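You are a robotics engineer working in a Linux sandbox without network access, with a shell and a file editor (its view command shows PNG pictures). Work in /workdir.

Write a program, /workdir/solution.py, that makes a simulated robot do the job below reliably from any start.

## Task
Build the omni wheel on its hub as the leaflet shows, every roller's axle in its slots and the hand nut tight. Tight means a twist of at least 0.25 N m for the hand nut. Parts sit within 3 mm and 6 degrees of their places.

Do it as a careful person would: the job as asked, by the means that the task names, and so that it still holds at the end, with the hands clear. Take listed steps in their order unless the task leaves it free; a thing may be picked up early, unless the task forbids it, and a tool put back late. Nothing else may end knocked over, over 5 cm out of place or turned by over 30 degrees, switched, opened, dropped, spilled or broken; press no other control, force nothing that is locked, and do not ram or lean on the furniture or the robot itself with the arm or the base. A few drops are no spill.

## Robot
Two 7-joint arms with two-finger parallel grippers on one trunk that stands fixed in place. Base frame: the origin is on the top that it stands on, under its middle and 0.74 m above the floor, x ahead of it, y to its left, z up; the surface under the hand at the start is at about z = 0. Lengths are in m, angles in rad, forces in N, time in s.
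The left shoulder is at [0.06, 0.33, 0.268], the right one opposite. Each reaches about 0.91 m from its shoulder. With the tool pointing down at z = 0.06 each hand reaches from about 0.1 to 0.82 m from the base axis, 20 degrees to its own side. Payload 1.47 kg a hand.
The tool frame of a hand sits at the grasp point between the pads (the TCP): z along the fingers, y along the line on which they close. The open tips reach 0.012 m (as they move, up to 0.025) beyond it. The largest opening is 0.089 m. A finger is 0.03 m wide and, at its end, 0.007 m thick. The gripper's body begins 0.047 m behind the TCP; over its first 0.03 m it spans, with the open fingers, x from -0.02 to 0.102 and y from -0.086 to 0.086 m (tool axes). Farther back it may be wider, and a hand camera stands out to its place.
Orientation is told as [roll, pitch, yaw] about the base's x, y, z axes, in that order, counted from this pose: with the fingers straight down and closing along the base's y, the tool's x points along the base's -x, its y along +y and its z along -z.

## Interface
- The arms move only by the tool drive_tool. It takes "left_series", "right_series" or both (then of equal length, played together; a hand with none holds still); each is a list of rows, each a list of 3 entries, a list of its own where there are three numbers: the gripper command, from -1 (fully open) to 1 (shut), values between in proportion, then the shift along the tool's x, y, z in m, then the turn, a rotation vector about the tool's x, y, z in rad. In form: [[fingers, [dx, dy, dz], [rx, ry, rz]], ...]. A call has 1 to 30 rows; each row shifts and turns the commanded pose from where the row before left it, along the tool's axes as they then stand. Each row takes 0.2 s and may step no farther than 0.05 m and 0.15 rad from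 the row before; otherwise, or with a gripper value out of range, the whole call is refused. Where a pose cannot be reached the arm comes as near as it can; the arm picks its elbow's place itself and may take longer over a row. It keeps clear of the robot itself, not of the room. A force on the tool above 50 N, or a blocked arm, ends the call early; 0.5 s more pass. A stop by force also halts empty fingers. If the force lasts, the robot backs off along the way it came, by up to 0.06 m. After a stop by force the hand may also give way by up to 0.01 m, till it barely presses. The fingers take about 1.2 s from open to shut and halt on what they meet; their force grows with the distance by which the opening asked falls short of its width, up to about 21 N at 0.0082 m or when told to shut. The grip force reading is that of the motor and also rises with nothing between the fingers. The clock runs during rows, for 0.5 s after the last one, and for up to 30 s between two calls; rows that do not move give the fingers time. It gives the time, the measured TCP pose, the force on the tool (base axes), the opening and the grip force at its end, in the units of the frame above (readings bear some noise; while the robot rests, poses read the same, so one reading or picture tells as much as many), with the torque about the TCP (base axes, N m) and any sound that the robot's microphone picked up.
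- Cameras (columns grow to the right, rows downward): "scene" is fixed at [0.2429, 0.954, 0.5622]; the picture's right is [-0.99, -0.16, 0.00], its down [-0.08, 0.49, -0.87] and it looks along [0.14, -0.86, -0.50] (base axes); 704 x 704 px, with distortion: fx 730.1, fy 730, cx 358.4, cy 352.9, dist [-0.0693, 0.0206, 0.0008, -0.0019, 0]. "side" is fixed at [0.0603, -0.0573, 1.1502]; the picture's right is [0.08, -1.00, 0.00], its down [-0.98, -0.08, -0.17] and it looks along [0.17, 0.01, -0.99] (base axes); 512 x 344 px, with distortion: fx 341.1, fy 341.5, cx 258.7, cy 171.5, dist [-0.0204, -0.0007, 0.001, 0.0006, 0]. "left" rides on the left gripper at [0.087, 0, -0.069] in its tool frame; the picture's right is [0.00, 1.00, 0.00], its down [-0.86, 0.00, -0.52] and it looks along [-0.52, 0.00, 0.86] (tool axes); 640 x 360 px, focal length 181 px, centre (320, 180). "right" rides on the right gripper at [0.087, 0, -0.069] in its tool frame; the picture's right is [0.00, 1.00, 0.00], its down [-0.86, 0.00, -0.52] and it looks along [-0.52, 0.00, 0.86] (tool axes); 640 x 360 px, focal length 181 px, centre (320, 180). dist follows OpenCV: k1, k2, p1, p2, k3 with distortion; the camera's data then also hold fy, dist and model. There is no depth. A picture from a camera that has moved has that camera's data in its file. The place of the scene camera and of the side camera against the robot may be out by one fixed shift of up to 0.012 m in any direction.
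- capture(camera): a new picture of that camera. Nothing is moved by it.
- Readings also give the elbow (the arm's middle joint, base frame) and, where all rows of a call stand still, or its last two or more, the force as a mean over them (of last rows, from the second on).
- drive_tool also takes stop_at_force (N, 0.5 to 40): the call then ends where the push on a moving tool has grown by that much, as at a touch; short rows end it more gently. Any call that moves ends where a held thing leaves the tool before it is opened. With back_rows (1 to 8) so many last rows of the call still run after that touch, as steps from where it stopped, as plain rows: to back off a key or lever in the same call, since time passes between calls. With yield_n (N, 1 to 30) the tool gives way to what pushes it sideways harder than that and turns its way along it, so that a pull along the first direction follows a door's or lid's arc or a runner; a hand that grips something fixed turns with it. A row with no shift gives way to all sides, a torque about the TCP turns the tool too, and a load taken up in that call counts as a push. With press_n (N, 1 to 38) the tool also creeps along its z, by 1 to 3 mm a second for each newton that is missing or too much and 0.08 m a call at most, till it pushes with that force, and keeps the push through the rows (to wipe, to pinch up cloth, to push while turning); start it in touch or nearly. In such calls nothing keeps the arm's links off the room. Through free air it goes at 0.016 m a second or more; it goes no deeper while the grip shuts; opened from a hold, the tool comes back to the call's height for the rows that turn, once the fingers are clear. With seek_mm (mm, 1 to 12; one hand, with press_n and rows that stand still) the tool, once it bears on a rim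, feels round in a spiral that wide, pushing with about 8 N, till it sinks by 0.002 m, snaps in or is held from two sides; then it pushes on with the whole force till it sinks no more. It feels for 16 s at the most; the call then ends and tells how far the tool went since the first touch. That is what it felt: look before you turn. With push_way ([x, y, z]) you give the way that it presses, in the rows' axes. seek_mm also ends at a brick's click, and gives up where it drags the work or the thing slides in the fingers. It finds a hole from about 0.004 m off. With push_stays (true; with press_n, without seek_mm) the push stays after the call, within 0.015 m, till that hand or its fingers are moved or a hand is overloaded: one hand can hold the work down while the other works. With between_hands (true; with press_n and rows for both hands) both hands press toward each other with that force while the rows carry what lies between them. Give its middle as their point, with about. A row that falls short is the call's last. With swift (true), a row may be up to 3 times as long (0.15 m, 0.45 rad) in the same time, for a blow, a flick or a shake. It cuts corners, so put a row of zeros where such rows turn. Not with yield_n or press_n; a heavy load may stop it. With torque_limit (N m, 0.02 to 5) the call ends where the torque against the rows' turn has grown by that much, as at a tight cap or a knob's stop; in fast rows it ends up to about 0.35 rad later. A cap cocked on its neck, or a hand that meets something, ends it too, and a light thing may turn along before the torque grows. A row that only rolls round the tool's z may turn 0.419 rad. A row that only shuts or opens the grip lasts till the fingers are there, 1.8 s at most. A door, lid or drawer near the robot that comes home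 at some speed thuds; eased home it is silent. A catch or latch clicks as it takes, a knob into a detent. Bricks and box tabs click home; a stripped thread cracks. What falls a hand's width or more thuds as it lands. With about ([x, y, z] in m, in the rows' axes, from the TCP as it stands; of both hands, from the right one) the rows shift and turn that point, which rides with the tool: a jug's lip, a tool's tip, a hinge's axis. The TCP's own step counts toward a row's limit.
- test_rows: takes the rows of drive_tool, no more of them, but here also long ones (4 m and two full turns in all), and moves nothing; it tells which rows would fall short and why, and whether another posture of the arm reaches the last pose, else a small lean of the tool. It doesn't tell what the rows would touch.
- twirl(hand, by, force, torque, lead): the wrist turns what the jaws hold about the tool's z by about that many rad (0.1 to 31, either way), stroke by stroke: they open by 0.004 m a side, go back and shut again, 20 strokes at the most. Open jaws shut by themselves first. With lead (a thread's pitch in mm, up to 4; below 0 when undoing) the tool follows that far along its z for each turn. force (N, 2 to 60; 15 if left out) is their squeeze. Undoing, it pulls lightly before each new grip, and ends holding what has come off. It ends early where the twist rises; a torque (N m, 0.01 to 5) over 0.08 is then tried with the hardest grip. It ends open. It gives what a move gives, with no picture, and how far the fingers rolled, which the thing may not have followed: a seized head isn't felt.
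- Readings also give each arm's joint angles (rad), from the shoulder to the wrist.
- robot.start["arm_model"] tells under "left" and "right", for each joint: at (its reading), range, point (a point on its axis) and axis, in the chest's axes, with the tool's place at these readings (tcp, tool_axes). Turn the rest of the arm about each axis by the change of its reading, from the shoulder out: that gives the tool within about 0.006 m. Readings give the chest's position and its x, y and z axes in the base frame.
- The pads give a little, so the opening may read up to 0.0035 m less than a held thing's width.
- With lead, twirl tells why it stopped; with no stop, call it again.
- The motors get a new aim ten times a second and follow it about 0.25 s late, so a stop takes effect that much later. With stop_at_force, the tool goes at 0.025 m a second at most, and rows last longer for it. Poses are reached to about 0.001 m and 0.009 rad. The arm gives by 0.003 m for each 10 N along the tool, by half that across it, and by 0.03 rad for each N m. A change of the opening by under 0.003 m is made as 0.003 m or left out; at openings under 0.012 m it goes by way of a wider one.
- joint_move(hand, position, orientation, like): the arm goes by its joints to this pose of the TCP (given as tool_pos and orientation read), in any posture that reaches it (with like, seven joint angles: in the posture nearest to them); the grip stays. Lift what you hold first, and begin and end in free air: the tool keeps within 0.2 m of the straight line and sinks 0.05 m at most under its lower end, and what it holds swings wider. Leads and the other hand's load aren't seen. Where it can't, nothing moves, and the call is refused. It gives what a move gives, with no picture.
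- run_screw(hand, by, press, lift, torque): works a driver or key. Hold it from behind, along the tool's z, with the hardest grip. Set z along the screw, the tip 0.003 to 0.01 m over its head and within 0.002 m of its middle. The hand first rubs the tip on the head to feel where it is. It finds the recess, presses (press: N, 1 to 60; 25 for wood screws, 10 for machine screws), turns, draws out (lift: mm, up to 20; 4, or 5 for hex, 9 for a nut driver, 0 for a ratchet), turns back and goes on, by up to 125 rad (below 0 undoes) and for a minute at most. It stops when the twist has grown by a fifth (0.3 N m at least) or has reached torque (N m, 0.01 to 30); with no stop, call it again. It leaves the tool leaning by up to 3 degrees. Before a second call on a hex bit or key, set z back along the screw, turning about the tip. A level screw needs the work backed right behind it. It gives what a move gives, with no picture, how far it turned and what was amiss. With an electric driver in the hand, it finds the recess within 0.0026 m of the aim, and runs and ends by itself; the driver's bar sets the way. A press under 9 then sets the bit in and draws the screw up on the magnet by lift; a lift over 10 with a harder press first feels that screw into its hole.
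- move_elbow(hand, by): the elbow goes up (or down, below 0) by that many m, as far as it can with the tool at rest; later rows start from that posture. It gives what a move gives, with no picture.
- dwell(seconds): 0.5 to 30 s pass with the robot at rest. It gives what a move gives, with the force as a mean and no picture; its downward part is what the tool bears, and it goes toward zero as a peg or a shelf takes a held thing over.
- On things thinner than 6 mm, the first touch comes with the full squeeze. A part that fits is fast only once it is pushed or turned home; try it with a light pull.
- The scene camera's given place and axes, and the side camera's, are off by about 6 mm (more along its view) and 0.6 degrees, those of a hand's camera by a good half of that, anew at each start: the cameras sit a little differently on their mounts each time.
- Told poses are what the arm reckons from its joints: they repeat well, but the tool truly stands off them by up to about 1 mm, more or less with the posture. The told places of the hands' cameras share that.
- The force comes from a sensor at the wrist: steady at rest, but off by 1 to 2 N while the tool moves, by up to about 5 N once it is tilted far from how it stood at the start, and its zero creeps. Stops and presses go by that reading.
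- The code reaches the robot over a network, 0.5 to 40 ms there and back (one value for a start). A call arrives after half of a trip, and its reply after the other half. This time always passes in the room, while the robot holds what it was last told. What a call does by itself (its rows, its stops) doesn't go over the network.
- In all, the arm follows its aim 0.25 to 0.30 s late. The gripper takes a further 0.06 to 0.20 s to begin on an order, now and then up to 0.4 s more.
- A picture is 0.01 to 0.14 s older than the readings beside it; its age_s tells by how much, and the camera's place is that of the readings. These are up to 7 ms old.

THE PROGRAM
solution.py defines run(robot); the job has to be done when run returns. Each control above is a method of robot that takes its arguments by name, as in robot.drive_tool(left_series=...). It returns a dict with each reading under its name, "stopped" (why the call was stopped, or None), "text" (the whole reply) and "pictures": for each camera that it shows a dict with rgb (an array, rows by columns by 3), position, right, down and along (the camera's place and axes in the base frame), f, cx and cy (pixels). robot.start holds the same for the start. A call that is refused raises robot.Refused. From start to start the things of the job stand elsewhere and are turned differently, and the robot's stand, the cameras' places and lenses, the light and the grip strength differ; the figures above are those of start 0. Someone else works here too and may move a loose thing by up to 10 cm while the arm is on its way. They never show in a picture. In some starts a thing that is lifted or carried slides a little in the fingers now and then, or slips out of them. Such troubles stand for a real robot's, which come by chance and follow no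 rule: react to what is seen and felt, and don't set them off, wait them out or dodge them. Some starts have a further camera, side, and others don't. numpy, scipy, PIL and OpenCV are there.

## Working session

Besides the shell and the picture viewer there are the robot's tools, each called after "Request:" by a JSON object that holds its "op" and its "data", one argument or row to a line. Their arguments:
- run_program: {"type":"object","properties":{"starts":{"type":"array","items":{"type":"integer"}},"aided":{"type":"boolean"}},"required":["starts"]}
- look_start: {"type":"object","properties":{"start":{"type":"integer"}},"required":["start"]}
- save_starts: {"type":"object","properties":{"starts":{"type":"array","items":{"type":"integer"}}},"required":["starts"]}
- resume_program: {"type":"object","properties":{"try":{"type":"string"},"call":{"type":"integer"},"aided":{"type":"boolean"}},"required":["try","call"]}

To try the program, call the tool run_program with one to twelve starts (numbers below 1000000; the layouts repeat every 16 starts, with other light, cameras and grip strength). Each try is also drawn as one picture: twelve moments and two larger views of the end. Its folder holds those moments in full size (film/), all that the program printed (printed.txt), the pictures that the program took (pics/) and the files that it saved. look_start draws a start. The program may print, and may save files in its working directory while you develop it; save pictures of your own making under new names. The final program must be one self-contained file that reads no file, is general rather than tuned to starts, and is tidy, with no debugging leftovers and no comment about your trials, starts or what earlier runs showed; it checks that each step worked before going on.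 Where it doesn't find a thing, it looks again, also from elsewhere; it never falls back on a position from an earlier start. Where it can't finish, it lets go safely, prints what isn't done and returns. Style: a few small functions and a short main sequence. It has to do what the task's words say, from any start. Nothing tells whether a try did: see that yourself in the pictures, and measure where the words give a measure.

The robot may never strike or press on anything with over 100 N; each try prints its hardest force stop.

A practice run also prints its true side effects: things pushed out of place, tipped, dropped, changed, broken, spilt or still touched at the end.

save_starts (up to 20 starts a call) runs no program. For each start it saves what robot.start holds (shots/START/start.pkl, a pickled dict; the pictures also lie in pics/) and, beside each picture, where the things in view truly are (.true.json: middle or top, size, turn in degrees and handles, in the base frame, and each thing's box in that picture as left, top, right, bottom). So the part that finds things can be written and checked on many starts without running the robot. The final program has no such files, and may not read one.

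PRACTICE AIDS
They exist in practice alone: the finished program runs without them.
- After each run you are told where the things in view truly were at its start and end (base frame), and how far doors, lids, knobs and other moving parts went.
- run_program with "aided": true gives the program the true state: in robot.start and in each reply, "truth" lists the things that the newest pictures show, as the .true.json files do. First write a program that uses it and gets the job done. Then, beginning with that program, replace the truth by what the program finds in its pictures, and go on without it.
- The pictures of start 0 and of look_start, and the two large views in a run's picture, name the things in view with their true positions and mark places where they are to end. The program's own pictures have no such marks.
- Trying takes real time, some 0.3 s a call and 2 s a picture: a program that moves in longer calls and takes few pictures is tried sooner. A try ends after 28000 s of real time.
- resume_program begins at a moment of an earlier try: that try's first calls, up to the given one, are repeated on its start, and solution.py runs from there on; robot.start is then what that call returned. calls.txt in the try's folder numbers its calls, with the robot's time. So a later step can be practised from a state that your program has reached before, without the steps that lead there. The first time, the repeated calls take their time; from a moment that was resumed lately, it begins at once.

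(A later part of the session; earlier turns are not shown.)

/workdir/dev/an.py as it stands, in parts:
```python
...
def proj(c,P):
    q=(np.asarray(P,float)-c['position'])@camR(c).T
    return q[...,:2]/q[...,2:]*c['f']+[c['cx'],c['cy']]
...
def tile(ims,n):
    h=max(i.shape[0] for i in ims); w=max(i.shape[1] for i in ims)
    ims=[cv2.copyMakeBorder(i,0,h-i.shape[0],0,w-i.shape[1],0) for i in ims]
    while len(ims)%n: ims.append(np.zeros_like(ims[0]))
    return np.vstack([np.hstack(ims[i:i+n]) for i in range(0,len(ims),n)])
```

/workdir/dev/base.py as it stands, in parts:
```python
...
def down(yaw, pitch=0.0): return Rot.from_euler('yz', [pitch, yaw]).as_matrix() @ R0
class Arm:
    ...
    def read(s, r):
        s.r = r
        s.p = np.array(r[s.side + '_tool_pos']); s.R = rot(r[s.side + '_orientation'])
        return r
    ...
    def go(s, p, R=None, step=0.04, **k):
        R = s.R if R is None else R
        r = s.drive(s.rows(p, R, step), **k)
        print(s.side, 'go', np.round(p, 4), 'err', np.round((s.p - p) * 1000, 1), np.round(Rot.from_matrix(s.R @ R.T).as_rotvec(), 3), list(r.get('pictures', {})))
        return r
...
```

View /workdir/v/a.png

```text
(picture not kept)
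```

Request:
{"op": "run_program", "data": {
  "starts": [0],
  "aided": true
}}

```text
start 0: the program ran to its end; ended at 68 s after 77 calls; force stops 0; side effects: none; picture: runs/006_start0/film.png
truly, at the start (base frame, m): lower spider middle [0.248, 0.155, 0.005], turned -129.0 degrees; double spider middle [0.493, 0.187, 0.013], turned -102.0 degrees; top spider middle [0.447, 0.426, 0.008], turned 20.0 degrees; wheel roller middle [0.368, -0.371, 0.014], turned 8.0 degrees; wheel roller middle [0.56, -0.302, 0.014], turned -79.0 degrees; wheel roller middle [0.156, -0.087, 0.014], turned -47.0 degrees; wheel roller middle [0.22, 0.012, 0.014], turned -13.0 degrees; wheel roller middle [0.267, -0.105, 0.014], turned 104.0 degrees; wheel roller middle [0.496, -0.132, 0.014], turned 104.0 degrees; wheel roller middle [0.129, -0.211, 0.014], turned -94.0 degrees; wheel roller middle [0.484, -0.055, 0.014], turned -101.0 degrees; thick washer middle [0.442, 0.036, 0.005], turned 97.0 degrees; hand nut middle [0.573, -0.225, 0.009], turned 71.0 degrees; wheel leaflet middle [0.687, 0.069, 0.133], turned -91.0 degrees; wheel hub middle [0.295, 0.0, 0.062], turned -90.0 degrees
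truly, at the end (base frame, m): lower spider middle [0.248, 0.155, 0.005], turned -129.0 degrees; double spider middle [0.493, 0.187, 0.013], turned -102.0 degrees; top spider middle [0.447, 0.426, 0.008], turned 20.0 degrees; wheel roller middle [0.368, -0.371, 0.014], turned 8.0 degrees; wheel roller middle [0.56, -0.302, 0.014], turned -79.0 degrees; wheel roller middle [0.156, -0.087, 0.014], turned -47.0 degrees; wheel roller middle [0.22, 0.012, 0.014], turned -13.0 degrees; wheel roller middle [0.267, -0.105, 0.014], turned 104.0 degrees; wheel roller middle [0.496, -0.132, 0.014], turned 104.0 degrees; wheel roller middle [0.129, -0.211, 0.014], turned -94.0 degrees; wheel roller middle [0.484, -0.055, 0.014], turned -101.0 degrees; thick washer middle [0.442, 0.036, 0.005], turned 97.0 degrees; hand nut middle [0.573, -0.225, 0.009], turned 71.0 degrees; tennis ball middle [0.27, 0.31, 0.037], turned 88.0 degrees; small green dish middle [0.27, 0.31, 0.01], turned -92.0 degrees; wheel hub middle [0.295, 0.0, 0.062], turned -90.0 degrees
 150.3] [  0.   9. 504.]
[359.4 180.2 150.3] [  0.   9. 504.]
[359.4 180.2 150.3] [  0.   9. 504.]
[359.4 180.2 150.3] [  0.   9. 504.]
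[359.4 180.2 150.3] [  0.   9. 504.]
[358.6 178.6 150. ] [  0.   9. 503.]
[358.7 178.7 150.1] [  0.   9. 504.]
[358.7 178.7 150.1] [  0.   9. 504.]
[358.7 178.7 150.1] [  0.   9. 504.]
[358.7 178.7 150.1] [  0.   9. 504.]
[358.7 178.7 150.1] [  0.   9. 504.]
[358.7 178.7 150.1] [  0.   9. 504.]
[358.7 178.7 150.1] [  0.   9. 504.]
[358.7 178.7 150.1] [  0.   9. 504.]
[358.7 178.7 150.1] [  0.   9. 504.]
[358.6 178.7 150.1] [  0.   9. 504.]
[357.3 178.7 150.2] [  0.   9. 503.]
[357.4 178.7 150.3] [  0.   9. 504.]
[357.4 178.7 150.2] [  0.   9. 504.]
[357.4 178.7 150.2] [  0.   9. 504.]
[357.4 178.7 150.2] [  0.   9. 504.]
rz 0.002
[357.4 178.7 150.2] [  0.   9. 504.]
[357.4 178.7 150.2] [  0.   9. 496.]
[357.4 178.7 150.2] [  0.   9. 496.]
[357.4 178.7 150.2] [  0.   9. 496.]
[357.4 178.7 150.2] [  0.   9. 496.]
[357.4 178.7 150.2] [ -2.   9. 487.]
[357.4 178.7 150.2] [  0.   9. 487.]
[357.4 178.7 150.2] [  0.   9. 487.]
[357.4 178.7 150.2] [  0.   9. 487.]
[357.4 178.7 150.2] [  0.   9. 487.]
[357.4 178.7 150.1] [ -2.   9. 477.]
[357.4 178.7 150.1] [ -2.   9. 478.]
[357.4 178.7 150.1] [ -2.   9. 478.]
[357.4 178.7 150.1] [ -2.   9. 478.]
[357.4 178.7 150.1] [ -2.   8. 468.]
[357.4 178.7 150.1] [ -2.   8. 469.]
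rx 0.002
[357.4 178.7 150.1] [ -2.   8. 469.]
[357.4 178.7 150.1] [ -2.   8. 469.]
[357.4 178.7 150.1] [ -2.   8. 469.]
[357.2 178.8 150. ] [-12.   3. 470.]
[357.2 178.8 150.1] [-12.   3. 470.]
[357.2 178.8 150.1] [-12.   3. 470.]
[357.2 178.8 150.1] [-12.   3. 470.]
[357.4 178.9 150.1] [-21.   6. 470.]
[357.2 178.9 150.1] [-21.   6. 470.]
[357.2 178.9 150. ] [-21.   6. 470.]
there and back
[357.6 178.9 150.4] [-20.   6. 470.]
[357.3 178.8 149.8] [-20.   6. 470.]
[357.5 178.8 150.2] [-20.   6. 470.]
[357.3 178.8 149.9] [-20.   6. 468.]
[356.9 178.7 149.8] [-20.   6. 470.]
[357.3 178.7 149.9] [-20.   6. 470.]
[357.8 177.9 150.1] [-19.   7. 470.]
[357.2 178.7 149.6] [-21.   5. 470.]
there and back hold
[357.7 178.8 149.7] [-21.   5. 470.]
[357.4 178.7 150.1] [-21.   5. 470.]
[357.5 178.4 149.9] [-21.   5. 470.]
[357.  178.5 149.6] [-21.   5. 470.]
[357.5 178.3 150.3] [-21.   5. 470.]
there and back z
[357.5 178.5 150.6] [-19.   7. 469.]
[357.7 178.1 149.9] [-19.   7. 468.]
[357.1 178.6 150.1] [-19.   7. 468.]
[357.4 178.1 149.8] [-19.   5. 468.]
[357.7 178.  150. ] [-19.   7. 469.]
[357.8 178.  150.3] [-19.   7. 469.]
```

```bash
cd /workdir && cat runs/006_start0/printed.txt | cut -c1-200 | head -36
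```

```text
left go [0.36 0.18 0.15] err [ 0.2  0.4 -0.2] [ 0.01 -0.01 -0.  ] []
left go [0.36 0.18 0.15] err [0.5 0.1 0.3] [-0.01  0.01  0.  ] []
x 0.15
[360.4 180.1 150.3] [  0.   9. 504.]
[360.4 180.1 150.2] [  0.   9. 504.]
[360.4 180.1 150.2] [  0.   9. 504.]
[360.4 180.1 150.2] [  0.   9. 504.]
[359.3 180.1 150.3] [  0.   9. 504.]
[359.4 180.2 150.3] [  0.   9. 504.]
[359.4 180.2 150.3] [  0.   9. 504.]
[359.4 180.2 150.3] [  0.   9. 504.]
[359.4 180.2 150.3] [  0.   9. 504.]
[359.4 180.2 150.3] [  0.   9. 504.]
[359.4 180.2 150.3] [  0.   9. 504.]
[359.4 180.2 150.3] [  0.   9. 504.]
[359.4 180.2 150.3] [  0.   9. 504.]
[359.4 180.2 150.3] [  0.   9. 504.]
[358.6 178.6 150. ] [  0.   9. 503.]
[358.7 178.7 150.1] [  0.   9. 504.]
[358.7 178.7 150.1] [  0.   9. 504.]
[358.7 178.7 150.1] [  0.   9. 504.]
[358.7 178.7 150.1] [  0.   9. 504.]
[358.7 178.7 150.1] [  0.   9. 504.]
[358.7 178.7 150.1] [  0.   9. 504.]
[358.7 178.7 150.1] [  0.   9. 504.]
[358.7 178.7 150.1] [  0.   9. 504.]
[358.7 178.7 150.1] [  0.   9. 504.]
[358.6 178.7 150.1] [  0.   9. 504.]
[357.3 178.7 150.2] [  0.   9. 503.]
[357.4 178.7 150.3] [  0.   9. 504.]
[357.4 178.7 150.2] [  0.   9. 504.]
[357.4 178.7 150.2] [  0.   9. 504.]
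[357.4 178.7 150.2] [  0.   9. 504.]
rz 0.002
[357.4 178.7 150.2] [  0.   9. 504.]
[357.4 178.7 150.2] [  0.   9. 496.]
```

```bash
cd /workdir
cat > dev/e5.py <<'EOF'
def run(robot):
    import time
    L, Rr = Arm(robot, 'left'), Arm(robot, 'right')
    Rr.go([0.3, -0.55, 0.3], down(-1.8))
    Rr.go([0.05, -0.68, 0.3], down(-3.2))
    L.go([0.38, 0.2, 0.25], down(1.5))
    L.go([0.38, 0.2, 0.25], down(2.75))
    print(L.r['text'])
    res = {}
    t0 = time.time()
    for x in (0.06, 0.12, 0.18, 0.24, 0.3, 0.45, 0.58):
        for y in (-0.4, -0.33, -0.25, -0.15, -0.08, 0.0, 0.08, 0.15, 0.22, 0.33, 0.45, 0.56):
            az = np.arctan2(y - 0.33, x - 0.06)
            for rel in (0.6, 1.6, 3.14, 4.7, 5.7):
                yaw = az + rel
                rows = []; p, R = L.p, L.R
                for q, Q in (([(x + 0.38) / 2 + 0.04, (y + .2) / 2, 0.2], down((yaw + 2.75) / 2)), ([x, y, 0.17], down(yaw)), ([x, y, 0.035], down(yaw))):
                    rows.append([0.2, (R.T @ (np.array(q) - p)).tolist(), Rot.from_matrix(R.T @ Q).as_rotvec().tolist()]); p, R = np.array(q), Q
                r = robot.test_rows(left_series=rows)
                res[x, y, rel] = r['text']
    print(time.time() - t0)
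    pickle.dump(res, open('log.pkl', 'wb'))
EOF
cat dev/base.py dev/e5.py > solution.py
```

```text
(no output)
```

Request:
{"op": "run_program", "data": {
  "starts": [0]
}}

```text
start 0: the program ran to its end; ended at 16 s after 424 calls; force stops 0; side effects: none; picture: runs/007_start0/film.png
truly, at the start (base frame, m): lower spider middle [0.248, 0.155, 0.005], turned -129.0 degrees; double spider middle [0.493, 0.187, 0.013], turned -102.0 degrees; top spider middle [0.447, 0.426, 0.008], turned 20.0 degrees; wheel roller middle [0.368, -0.371, 0.014], turned 8.0 degrees; wheel roller middle [0.56, -0.302, 0.014], turned -79.0 degrees; wheel roller middle [0.156, -0.087, 0.014], turned -47.0 degrees; wheel roller middle [0.22, 0.012, 0.014], turned -13.0 degrees; wheel roller middle [0.267, -0.105, 0.014], turned 104.0 degrees; wheel roller middle [0.496, -0.132, 0.014], turned 104.0 degrees; wheel roller middle [0.129, -0.211, 0.014], turned -94.0 degrees; wheel roller middle [0.484, -0.055, 0.014], turned -101.0 degrees; thick washer middle [0.442, 0.036, 0.005], turned 97.0 degrees; hand nut middle [0.573, -0.225, 0.009], turned 71.0 degrees; wheel leaflet middle [0.687, 0.069, 0.133], turned -91.0 degrees; wheel hub middle [0.295, 0.0, 0.062], turned -90.0 degrees
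truly, at the end (base frame, m): lower spider middle [0.248, 0.155, 0.005], turned -129.0 degrees; double spider middle [0.493, 0.187, 0.013], turned -102.0 degrees; top spider middle [0.447, 0.426, 0.008], turned 20.0 degrees; wheel roller middle [0.368, -0.371, 0.014], turned 8.0 degrees; wheel roller middle [0.56, -0.302, 0.014], turned -79.0 degrees; wheel roller middle [0.156, -0.087, 0.014], turned -47.0 degrees; wheel roller middle [0.22, 0.012, 0.014], turned -13.0 degrees; wheel roller middle [0.267, -0.105, 0.014], turned 104.0 degrees; wheel roller middle [0.496, -0.132, 0.014], turned 104.0 degrees; wheel roller middle [0.129, -0.211, 0.014], turned -94.0 degrees; wheel roller middle [0.484, -0.055, 0.014], turned -101.0 degrees; thick washer middle [0.442, 0.036, 0.005], turned 97.0 degrees; hand nut middle [0.573, -0.225, 0.009], turned 71.0 degrees; tennis ball middle [0.27, 0.31, 0.037], turned 88.0 degrees; small green dish middle [0.27, 0.31, 0.01], turned -92.0 degrees; wheel hub middle [0.295, 0.0, 0.062], turned -90.0 degrees
right go [ 0.3  -0.55  0.3 ] err [0.2 0.2 0.4] [-0.002  0.003  0.002] []
right go [ 0.05 -0.68  0.3 ] err [-0.9  0.  -1.2] [ 0.002 -0.007  0.001] []
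left go [0.38 0.2  0.25] err [0.4 0.8 0.2] [-0.002  0.    -0.001] []
left go [0.38 0.2  0.25] err [-0.2 -0.8  0.1] [ 0.001 -0.003 -0.001] []
time: 11.1
left_tool_pos: [0.3798, 0.1992, 0.2501]
left_orientation: [-0.002, 0.002, 2.749]
left_force: [0.0, 0.0, 0.2]
left_ft_torque: [0.01, 0.0, 0.0]
left_grip_width: 0.0888
left_grasp_force: 0.0
left_joint angles: [-0.194, -0.506, 0.497, 2.393, 0.25, 1.211, -0.23]
left_elbow: [-0.035, 0.2858, 0.5471]
right_tool_pos: [0.0496, -0.6796, 0.2987]
right_orientation: [-0.002, 0.005, 3.088]
right_force: [0.0, 0.1, -0.1]
right_ft_torque: [-0.02, 0.0, 0.0]
right_grip_width: 0.0888
right_grasp_force: 0.1
right_joint angles: [-0.22, -0.96, -0.908, 2.201, -0.7, 1.639, -0.857]
right_elbow: [-0.1651, -0.322, 0.463]
left joints allow a turn about the tool's z of: [3.142, -4.189]
chest position: [0.0002, 0.0, 0.268]
chest axes: [[1.0, 0.0, 0.0], [0.0, 1.0, 0.0], [0.0, 0.0, 1.0]]
326.4214906692505
```

```bash
cd /workdir && python3 -c "
import pickle,re,collections
res=pickle.load(open('runs/007_start0/log.pkl','rb'))
xs=sorted({k[0] for k in res}); ys=sorted({k[1] for k in res}); rs=sorted({k[2] for k in res})
def code(t):
    if 'fall short' not in t: return '.'
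    c='B' if 'body' in t else 'A' if 'other arm' in t else 'S' if 'itself' in t else 'L'
    return c if 'no clear posture' in t or 'no posture' in t else c.lower()
print('     ',*[f'{y:5.2f}' for y in ys])
for x in xs: print(f'{x:5.2f}',*[''.join(code(res[x,y,r]) for r in rs) for y in ys])
C=collections.Counter(re.sub(r'-?[\d.]+','#',t) for t in res.values())
for k,v in C.most_common(25): print(v,k[:330])
"
```

```text
      -0.40 -0.33 -0.25 -0.15 -0.08  0.00  0.08  0.15  0.22  0.33  0.45  0.56
 0.06 AAAAA AAAAA AAAAA AAAAB BB..B BBBBB B..B. ....b BBBBB BBBBB BBbBB .....
 0.12 AAAAA AAAAA AAAAA a.aab ..... ..... ..... ..bbl BBbBB BBBBB BBlBb .....
 0.18 AALLL AAAAA AAAaa ..... ..... ..... ..... ..... lllll BBBBB lllll .....
 0.24 LLLLL ..... ..... ..... ..... ..... ..... ..... ..... ....l ..... .....
 0.30 LLLLL ..... ..... ..... ..... ..... ..... ..... ..... ..... ..... .....
 0.45 LLLLL LLLLL ..... ..... ..... ..... ..... ..... ..... ..... ..... .....
 0.58 LLLLL LLLLL LLLLL ..... ..... ..... ..... ..... ..... ..... ..... .....
271 every row is in reach
35 left hand would fall short: row #, # (row #: the arm would meet the other arm; short by # m and # rad; no clear posture reaches the last pose from here)
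21 left hand would fall short: row #, # (row #: the arm is stretched; short by # m and # rad; no clear posture reaches the last pose from here; it does with the tool turned by [#, #, #] rad about the base axes)
17 left hand would fall short: row #, # (row #: the arm would meet the robot's body; short by # m and # rad; no clear posture reaches the last pose from here; it does with the tool turned by [#, #, #] rad about the base axes)
17 left hand would fall short: row #, # (row #: the arm would meet the robot's body; short by # m and # rad; no clear posture reaches the last pose from here)
17 left hand would fall short: row #, # (row #: the arm is stretched; short by # m and # rad; no clear posture reaches the last pose from here)
13 left hand would fall short: row # (row #: joint #, # at its end (# is at the shoulder); short by # m and # rad; another posture of the arm reaches the last pose)
8 left hand would fall short: row #, # (row #: the arm would meet the other arm; short by # m and # rad; no clear posture reaches the last pose from here; it does with the tool turned by [#, #, #] rad about the base axes)
4 left hand would fall short: row # (row #: the arm would meet the robot's body; short by # m and # rad; no clear posture reaches the last pose from here; it does with the tool turned by [#, #, #] rad about the base axes)
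4 left hand would fall short: row # (row #: the arm would meet the robot's body; short by # m and # rad; no clear posture reaches the last pose from here)
4 left hand would fall short: row # (row #: the arm would meet the robot's body; short by # m and # rad; another posture of the arm reaches the last pose)
3 left hand would fall short: row #, # (row #: the arm would meet the robot's body; short by # m and # rad; another posture of the arm reaches the last pose)
3 left hand would fall short: row #, # (row #: the arm would meet the other arm; short by # m and # rad; another posture of the arm reaches the last pose)
2 left hand would fall short: row # (row #: the arm would meet the other arm; short by # m and # rad; another posture of the arm reaches the last pose)
1 left hand would fall short: row # (row #: the arm would meet the other arm; short by # m and # rad; no clear posture reaches the last pose from here; it does with the tool turned by [#, #, #] rad about the base axes)
```

```bash
cd /workdir
cat > dev/e6.py <<'EOF'
def run(robot):
    L, Rr = Arm(robot, 'left'), Arm(robot, 'right')
    Rr.go([0.3, -0.55, 0.3], down(-1.8))
    Rr.go([0.15, -0.68, 0.3], down(-3.2))
    L.go([0.38, 0.2, 0.25], down(1.5))
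    L.go([0.38, 0.2, 0.25], down(2.75))
    res = {}
    for az in (0.0, -1.0):
      for rad in (0.085, 0.105, 0.13, 0.16, 0.19):
        for lean in (0.15, 0.3, 0.45, 0.6):
            for rel in (0.8, 1.57, 2.4, 3.14, 4.7):
                yaw = az + rel
                u = np.array([np.cos(az), np.sin(az), 0]); t = np.cross([0, 0, 1], u)
                Q = Rot.from_rotvec(t * lean).as_matrix() @ down(yaw)
                g = np.array([0.06, 0.33, 0.033]) + u * rad
                rows = []; p, R = L.p, L.R
                for q, Q in (([0.06, 0.33, 0.2] + u * 0.3, down((yaw + 2.75) / 2)), (g - Q[:, 2] * 0.13, Q), (g, Q)):
                    rows.append([0.2, (R.T @ (np.array(q) - p)).tolist(), Rot.from_matrix(R.T @ Q).as_rotvec().tolist()]); p, R = np.array(q), Q
                r = robot.test_rows(left_series=rows)
                res[az, rad, lean, rel] = r['text']
    pickle.dump(res, open('log.pkl', 'wb'))
EOF
cat dev/base.py dev/e6.py > solution.py
```

```text
(no output)
```

Request:
{"op": "run_program", "data": {
  "starts": [0],
  "aided": true
}}

```text
start 0: the program ran to its end; ended at 13 s after 204 calls; force stops 0; side effects: none; picture: runs/008_start0/film.png
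truly, at the start (base frame, m): lower spider middle [0.248, 0.155, 0.005], turned -129.0 degrees; double spider middle [0.493, 0.187, 0.013], turned -102.0 degrees; top spider middle [0.447, 0.426, 0.008], turned 20.0 degrees; wheel roller middle [0.368, -0.371, 0.014], turned 8.0 degrees; wheel roller middle [0.56, -0.302, 0.014], turned -79.0 degrees; wheel roller middle [0.156, -0.087, 0.014], turned -47.0 degrees; wheel roller middle [0.22, 0.012, 0.014], turned -13.0 degrees; wheel roller middle [0.267, -0.105, 0.014], turned 104.0 degrees; wheel roller middle [0.496, -0.132, 0.014], turned 104.0 degrees; wheel roller middle [0.129, -0.211, 0.014], turned -94.0 degrees; wheel roller middle [0.484, -0.055, 0.014], turned -101.0 degrees; thick washer middle [0.442, 0.036, 0.005], turned 97.0 degrees; hand nut middle [0.573, -0.225, 0.009], turned 71.0 degrees; wheel leaflet middle [0.687, 0.069, 0.133], turned -91.0 degrees; wheel hub middle [0.295, 0.0, 0.062], turned -90.0 degrees
truly, at the end (base frame, m): lower spider middle [0.248, 0.155, 0.005], turned -129.0 degrees; double spider middle [0.493, 0.187, 0.013], turned -102.0 degrees; top spider middle [0.447, 0.426, 0.008], turned 20.0 degrees; wheel roller middle [0.368, -0.371, 0.014], turned 8.0 degrees; wheel roller middle [0.56, -0.302, 0.014], turned -79.0 degrees; wheel roller middle [0.156, -0.087, 0.014], turned -47.0 degrees; wheel roller middle [0.22, 0.012, 0.014], turned -13.0 degrees; wheel roller middle [0.267, -0.105, 0.014], turned 104.0 degrees; wheel roller middle [0.496, -0.132, 0.014], turned 104.0 degrees; wheel roller middle [0.129, -0.211, 0.014], turned -94.0 degrees; wheel roller middle [0.484, -0.055, 0.014], turned -101.0 degrees; thick washer middle [0.442, 0.036, 0.005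], turned 97.0 degrees; hand nut middle [0.573, -0.225, 0.009], turned 71.0 degrees; tennis ball middle [0.27, 0.31, 0.037], turned 88.0 degrees; small green dish middle [0.27, 0.31, 0.01], turned -92.0 degrees; wheel hub middle [0.295, 0.0, 0.062], turned -90.0 degrees
right go [ 0.3  -0.55  0.3 ] err [0.2 0.2 0.4] [-0.002  0.003  0.002] []
right go [ 0.15 -0.68  0.3 ] err [-0.7 -0.2 -1.4] [ 0.004 -0.     0.001] []
left go [0.38 0.2  0.25] err [0.4 0.6 0.3] [-0.002  0.     0.003] []
left go [0.38 0.2  0.25] err [-0.5 -0.3 -0.1] [0.001 0.002 0.001] []
```

```bash
cd /workdir && python3 -c "
import pickle,re,collections
res=pickle.load(open('runs/008_start0/log.pkl','rb'))
A,B,C,D=[sorted({k[i] for k in res}) for i in range(4)]
def code(t):
    if 'fall short' not in t: return '.'
    c='B' if 'body' in t else 'A' if 'other arm' in t else 'S' if 'itself' in t else 'L'
    return c if 'no clear posture' in t or 'no posture' in t else c.lower()
for a in A:
  print('az',a,'lean',C,'rel',D)
  for b in B: print(f'{b:5.3f}',*[''.join(code(res[a,b,c,d]) for d in D) for c in C])
for k in list(res)[:200:17]: print(k,res[k][28:260])
"
```

```text
az -1.0 lean [0.15, 0.3, 0.45, 0.6] rel [0.8, 1.57, 2.4, 3.14, 4.7]
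0.085 BBBBB BBBBB BBB.B BBB.B
0.105 BBLLB BBB.B BBB.B BBB.B
0.130 lBllB .B..B ....b .....
0.160 ..... ..... ..... .....
0.190 ..... ..... ..... .....
az 0.0 lean [0.15, 0.3, 0.45, 0.6] rel [0.8, 1.57, 2.4, 3.14, 4.7]
0.085 BBBBB BBBBB BBBBB BBBbB
0.105 BBBLB BBB.B BBB.B BBB.B
0.130 lBllB .B..B .B..B .B..B
0.160 ..... ..... ..... .....
0.190 ..... ..... ..... .....
(0.0, 0.085, 0.15, 0.8) row 2, 3 (row 2: the arm would meet the robot's body; short by 0.015 m and 0.07 rad; no clear posture reaches the last pose from here)
(0.0, 0.085, 0.6, 2.4) row 3 (row 3: the arm would meet the robot's body; short by 0.056 m and 0.0 rad; no clear posture reaches the last pose from here)
(0.0, 0.105, 0.45, 4.7) row 3 (row 3: the arm would meet the robot's body; short by 0.054 m and 0.0 rad; no clear posture reaches the last pose from here)
(0.0, 0.13, 0.45, 1.57) row 3 (row 3: the arm would meet the robot's body; short by 0.018 m and 0.0 rad; no clear posture reaches the last pose from here; it does with the tool turned by [0.0, 0.262, 0.0] rad about the base axes)
(0.0, 0.16, 0.3, 3.14) 
(0.0, 0.19, 0.3, 0.8) 
(-1.0, 0.085, 0.15, 2.4) row 2, 3 (row 2: the arm would meet the robot's body; short by 0.01 m and 0.035 rad; no clear posture reaches the last pose from here)
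(-1.0, 0.085, 0.6, 4.7) row 3 (row 3: the arm would meet the robot's body; short by 0.056 m and 0.0 rad; no clear posture reaches the last pose from here)
(-1.0, 0.105, 0.6, 1.57) row 3 (row 3: the arm would meet the robot's body; short by 0.038 m and 0.0 rad; no clear posture reaches the last pose from here)
(-1.0, 0.13, 0.45, 3.14) 
(-1.0, 0.16, 0.45, 0.8) 
(-1.0, 0.19, 0.3, 2.4) 
```

```bash
cd /workdir
cat > dev/meas.py <<'EOF'
import sys; sys.path.insert(0,'dev')
from an import *
from scipy.spatial.transform import Rotation as Rot
from scipy.optimize import least_squares
np.set_printoptions(suppress=True, precision=3, linewidth=200)
S=pickle.load(open('runs/004_start0/shots.pkl','rb'))
def seg(a,b,z,h,step=0.002,trim=0.001):
    a,b=np.array(a,float),np.array(b,float); L=np.linalg.norm(b-a); t=(b-a)/L
    s=np.linspace(trim,L-trim,step)
    return [(*(a+t*k),z,t[1],-t[0],h) for k in s]
def arc(R,a0,a1,z,h,n,sg=1):
    return [(R*np.cos(a),R*np.sin(a),z,sg*np.cos(a),sg*np.sin(a),h) for a in np.linspace(a0,a1,n)]
def four(E,ph=0):
    E=np.array(E); out=[]
    for k in range(4):
        a=ph+k*np.pi/2; M=np.array([[np.cos(a),-np.sin(a)],[np.sin(a),np.cos(a)]]); F=E.copy(); F[:,:2]=E[:,:2]@M.T; F[:,3:5]=E[:,3:5]@M.T; out.append(F)
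    return np.vstack(out)
def spider(p,z,h,ph,pock=True):
    R,a,b=p['R'],p['a'],p['b']; e=np.sqrt(R*R-b*b); t=np.arcsin(b/R)
    E=seg((a,-b),(a,b),z,h,14)+seg((a,b),(0.042,b),z,h,5)+seg((0.042,-b),(a,-b),z,h,5)+arc(R,t+.04,np.pi/2-t-.04,z,h,14)
    if pock:
        r0,r1,t1=p['r0'],p['r1'],p['t1']
        E+=seg((r0,b+.001),(r0,t1),z,.005,3)+seg((r0,t1),(r1,t1),z,.005,3)+seg((r1,t1),(r1,b+.001),z,.005,3)
        E+=seg((r0,-t1),(r0,-b-.001),z,.005,3)+seg((r1,-t1),(r0,-t1),z,.005,3)+seg((r1,-b-.001),(r1,-t1),z,.005,3)
    return four(E,ph)
def bore(w,z): return four(seg((w,w),(w,-w),z,.009,6,.002))
P0=dict(R=.0605,a=.0285,b=.0228,r0=.0437,r1=.0497,t1=.030,bl=.0106,bd=.0106,bt=.0106,zl=.009,zd=.026,zt=.005,zb=.015,Rb=.0218,pw=.05,pz=.008,zlow=.005,
   Rf=.025,zf=.03,post=.0095,zp=.079,Rw=.018,rw=.0057,zw=.009,Rs=.0045,zs=.103,Rc=.03,zc=.025)
def model(name,p):
    if name=='lower': return np.vstack([spider(p,p['zl'],.009,0),bore(p['bl'],p['zl'])])
    if name=='double': return np.vstack([spider(p,p['zd'],.009,np.pi/4),bore(p['bd'],p['zd'])])
    if name=='top': return np.vstack([spider(p,p['zt'],.005,np.pi/4,False),bore(p['bt'],p['zb']),arc(p['Rb'],0,6.2,p['zb'],.01,30)])
    if name=='hub':
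        w=p['pw']; return np.vstack([four(seg((w,-w),(w,w),p['pz'],.008,20,.01)),arc(p['Rf'],0,6.2,p['zf'],.004,30)])
    if name=='washer': return np.array(arc(p['Rw'],0,6.2,p['zw'],.009,30)+arc(p['rw'],0,6.2,p['zw'],.009,12,-1))
d=np.radians
O0=dict(lower=[.248,.155,0,d(-129)],double=[.493,.187,0,d(-102)],top=[.447,.426,0,d(20)],hub=[.295,0,0,0],washer=[.442,.036,0,0])
views=[(i,n) for i,s in enumerate(S[:22]) for n in O0 if s[0].startswith(n)]+[(i,'lower') for i in (9,11,13,15,16,17,19)]
def cam(i,he):
    c=dict(S[i][3]); R=S[i][2]; dR=Rot.from_rotvec(R@he[3:6]).as_matrix()
    c['position']=c['position']+R@he[:3]
    for k in('right','down','along'): c[k]=dR@c[k]
    c['f']=c['f']*(1+he[6])
    return c
def world(E,o):
    M=Rot.from_euler('z',o[3]).as_matrix(); return E[:,:3]@M.T+o[:3], np.c_[E[:,3:5],np.zeros(len(E))]@M.T
def measure(i,he,E,o,span):
    c=cam(i,he); P,N=world(E,o); uv=proj(c,P); t=proj(c,P+1e-4*np.cross([0,0,1],N))-uv; n=np.c_[t[:,1],-t[:,0]]; n/=np.linalg.norm(n,axis=1)[:,None]
    facing=((c['position']-P)*N).sum(1)>0
    wall=np.abs(((proj(c,P-np.outer(E[:,5],[0,0,1]))-uv)*n).sum(1))
    ok=(uv>6).all(1)&(uv[:,0]<634)&(uv[:,1]<300)&~(facing&(wall<3.5))
    ts=np.arange(-span-1,span+1.01,.25); q=(uv[:,None]+ts[None,:,None]*n[:,None]-.5).astype(np.float32)
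    im=cv2.GaussianBlur(c['rgb'].astype(np.float32),(0,0),.6)
    pr=cv2.remap(im,q[...,0],q[...,1],cv2.INTER_CUBIC); g=np.linalg.norm(pr[:,4:]-pr[:,:-4],axis=2); tt=ts[2:-2]
    pk=(g[:,1:-1]>=g[:,2:])&(g[:,1:-1]>=g[:,:-2]); sc=pk*g[:,1:-1]*np.exp(-.5*(tt[1:-1]/span)**2); k=sc.argmax(1)+1; r=np.arange(len(k))
    a,b,cc=g[r,k-1],g[r,k],g[r,k+1]; off=tt[k]+.25*.5*(a-cc)/np.minimum(a-2*b+cc,-1e-6)
    ok&=(sc.max(1)>10)
    return ok,uv+off[:,None]*n,n,np.minimum(b/40,1)*np.where(facing,.5,1)
if __name__=='__main__':
  he=np.array([0.,-.002,0,0,0,0,0]); O={k:np.array(v,float) for k,v in O0.items()}; p=dict(P0)
  for it,(span,free) in enumerate([(9,0),(7,0),(5,0),(4,0),(3,1),(2.5,1),(2,1),(1.5,1),(1.5,1)]):
    ms=[measure(i,he,model(n,p),O[n],span) for i,n in views]
    keys=[k for k in p if k not in('zl','post','zp','Rs','zs','Rc','zc','zlow')] if free else []
    def un(x):
        q=dict(p); q.update(zip(keys,x[7+20:])); return x[:7],{k:x[7+4*j:11+4*j] for j,k in enumerate(O)},q
    def f(x):
        h,o,q=un(x); M={n:model(n,q) for n in O}; r=[]
        for (i,n),(ok,m,nn,w) in zip(views,ms): r.append((((proj(cam(i,h),world(M[n],o[n])[0])-m)*nn).sum(1)*w)[ok])
        return np.concatenate(r+[h[:3]/.01,h[3:6]/.02,[h[6]/1e-5],[o[k][2]/.00002 for k in o],[o['washer'][3]],[(q[k]-P0[k])/.005 for k in keys]])
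    x=np.r_[he,np.concatenate(list(O.values())),[p[k] for k in keys]]
    r=least_squares(f,x,loss='cauchy',f_scale=span/5,x_scale=1e-3,max_nfev=8); he,O,p=un(r.x)
    print(span,len(r.fun),np.median(abs(r.fun)),he*1000)
  for k in O: print(k,O[k]*[1000,1000,1000,180/np.pi])
  print({k:round(float(v)*1000,2) for k,v in p.items()})
  pickle.dump((he,O,p),open('dev/meas.pkl','wb'))
EOF
time python3 dev/meas.py
```

```text
9 3604 0.8773794982085452 [-2.317 -0.171 -3.197  6.054 -4.548  6.718 -0.   ]
7 3689 0.5149220583556757 [-2.05  -0.143 -2.774  6.007 -7.844  6.05  -0.   ]
5 3664 0.38636958093860274 [-2.054 -0.123 -2.756  6.229 -7.317  5.72  -0.   ]
4 3628 0.33062646703448995 [-2.063 -0.089 -2.794  6.431 -7.051  5.622 -0.   ]
3 3546 0.21261634408886726 [-2.002  0.074 -3.324  7.128 -6.466  5.786 -0.   ]
2.5 3550 0.2069986984510358 [-2.078  0.078 -3.414  7.16  -6.037  6.033 -0.   ]
2 3548 0.1980639642481479 [-2.086  0.061 -3.394  7.056 -6.087  6.063 -0.   ]
1.5 3530 0.18805535371483043 [-2.112  0.05  -3.379  6.932 -6.119  6.17  -0.   ]
1.5 3573 0.18220918633363073 [-2.161  0.045 -3.368  6.911 -5.989  6.415 -0.   ]
lower [ 246.844  155.268   -0.    -129.021]
double [ 493.215  187.222 1892.316 -102.27 ]
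top [446.012 424.815  -6.834  20.217]
hub [294.387   0.088   5.883  -0.017]
washer [442.398  36.256  -0.      0.   ]
{'R': 60.72, 'a': 29.05, 'b': 22.73, 'r0': 44.25, 'r1': 49.98, 't1': 29.72, 'bl': 10.42, 'bd': 10.43, 'bt': 10.38, 'zl': 9.0, 'zd': -1865.93, 'zt': 10.71, 'zb': 20.94, 'Rb': 21.38, 'pw': 55.05, 'pz': 2.39, 'zlow': 5.0, 'Rf': 24.82, 'zf': 30.9, 'post': 9.5, 'zp': 79.0, 'Rw': 17.86, 'rw': 5.65, 'zw': 8.68, 'Rs': 4.5, 'zs': 103.0, 'Rc': 30.0, 'zc': 25.0}
real	0m5.204s
user	0m8.391s
sys	0m0.248s
```

```bash
cd /workdir && python3 - <<'EOF'
import re
s=open('dev/meas.py').read()
s=s.replace("pw=.05,","pw=.055,").replace("{k:x[7+4*j:11+4*j] for j,k in enumerate(O)}","{k:x[7+4*j:11+4*j]*[1,1,0,1] for j,k in enumerate(O)}").replace("he=np.array([0.,-.002,0,0,0,0,0])","he=np.array([-.002,0,-.003,.007,-.006,.006,0])")
s=s.replace("not in('zl',","not in(").replace("+[(i,'lower') for i in (9,11,13,15,16,17,19)]","")
s+='''
  ims=[]
  for i,n in [(7,'lower'),(3,'double'),(1,'top'),(9,'hub'),(11,'hub'),(19,'hub')]:
    c=cam(i,he); uv=proj(c,world(model(n,p),O[n])[0]); 
    if n=='hub':
        ex=[(sx*.0095,sy*.0095,z) for sx in(-1,1) for sy in(-1,1) for z in (.031,.079)]+[(.0045*np.cos(a),.0045*np.sin(a),.103) for a in np.arange(0,6.2,.5)]+[(.03*np.cos(a),.03*np.sin(a),.025) for a in np.arange(0,6.2,.3)]
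        uv=np.vstack([uv,proj(c,np.array(ex)+O[n][:3])])
    m=((uv.min(0)+uv.max(0))/2).astype(int); k=5 if n=='hub' else 3; h=340//k
    im=cv2.copyMakeBorder(gam(c['rgb'][...,::-1]),200,200,200,200,0)[m[1]+200-h:m[1]+200+h,m[0]+200-h:m[0]+200+h]
    im=cv2.resize(im,None,fx=k,fy=k,interpolation=cv2.INTER_CUBIC)
    for q in (uv-m+h)*k-.5: cv2.circle(im,tuple((q*16).astype(int)),20,(0,0,255) if n!='top' else (255,0,0),-1,cv2.LINE_AA,4)
    ims.append(im)
  cv2.imwrite('v/a.png',tile(ims,3))
'''
open('dev/meas.py','w').write(s)
EOF
python3 dev/meas.py
```

```text
9 2457 0.5420745545894259 [-2.392  0.325 -3.017  8.202 -4.669  6.751  0.   ]
7 2464 0.4306474882649217 [-2.371  0.276 -2.633  7.677 -4.549  6.519 -0.   ]
5 2455 0.3732196191306092 [-2.467  0.37  -2.666  8.479 -4.965  7.47  -0.   ]
4 2450 0.35133314678447025 [-2.463  0.344 -2.64   8.363 -5.212  7.236 -0.   ]
3 2460 0.24153299231710076 [-2.337  0.34  -3.267  8.331 -5.126  7.184 -0.   ]
2.5 2460 0.21684309534207566 [-2.31   0.339 -3.262  8.328 -5.101  7.185 -0.   ]
2 2453 0.1970835581337104 [-2.389  0.378 -3.039  8.61  -4.235  6.851  0.   ]
1.5 2447 0.18640027116842622 [-2.394  0.362 -2.832  8.477 -4.283  7.067  0.   ]
1.5 2449 0.18565266579389486 [-2.394  0.362 -2.832  8.477 -4.283  7.067  0.   ]
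lower [ 246.852  155.424    0.    -129.023]
double [ 493.183  187.293   -0.    -102.317]
top [445.966 424.893   0.     20.244]
hub [294.418   0.085  -0.      0.016]
washer [441.923  36.529  -0.      1.46 ]
{'R': 60.76, 'a': 29.09, 'b': 22.73, 'r0': 44.29, 'r1': 50.06, 't1': 29.76, 'bl': 10.47, 'bd': 10.43, 'bt': 10.34, 'zl': 8.43, 'zd': 25.7, 'zt': 3.19, 'zb': 13.86, 'Rb': 21.32, 'pw': 55.21, 'pz': 6.94, 'zlow': 5.0, 'Rf': 24.91, 'zf': 35.81, 'post': 9.5, 'zp': 79.0, 'Rw': 17.37, 'rw': 6.15, 'zw': 9.65, 'Rs': 4.5, 'zs': 103.0, 'Rc': 30.0, 'zc': 25.0}
```

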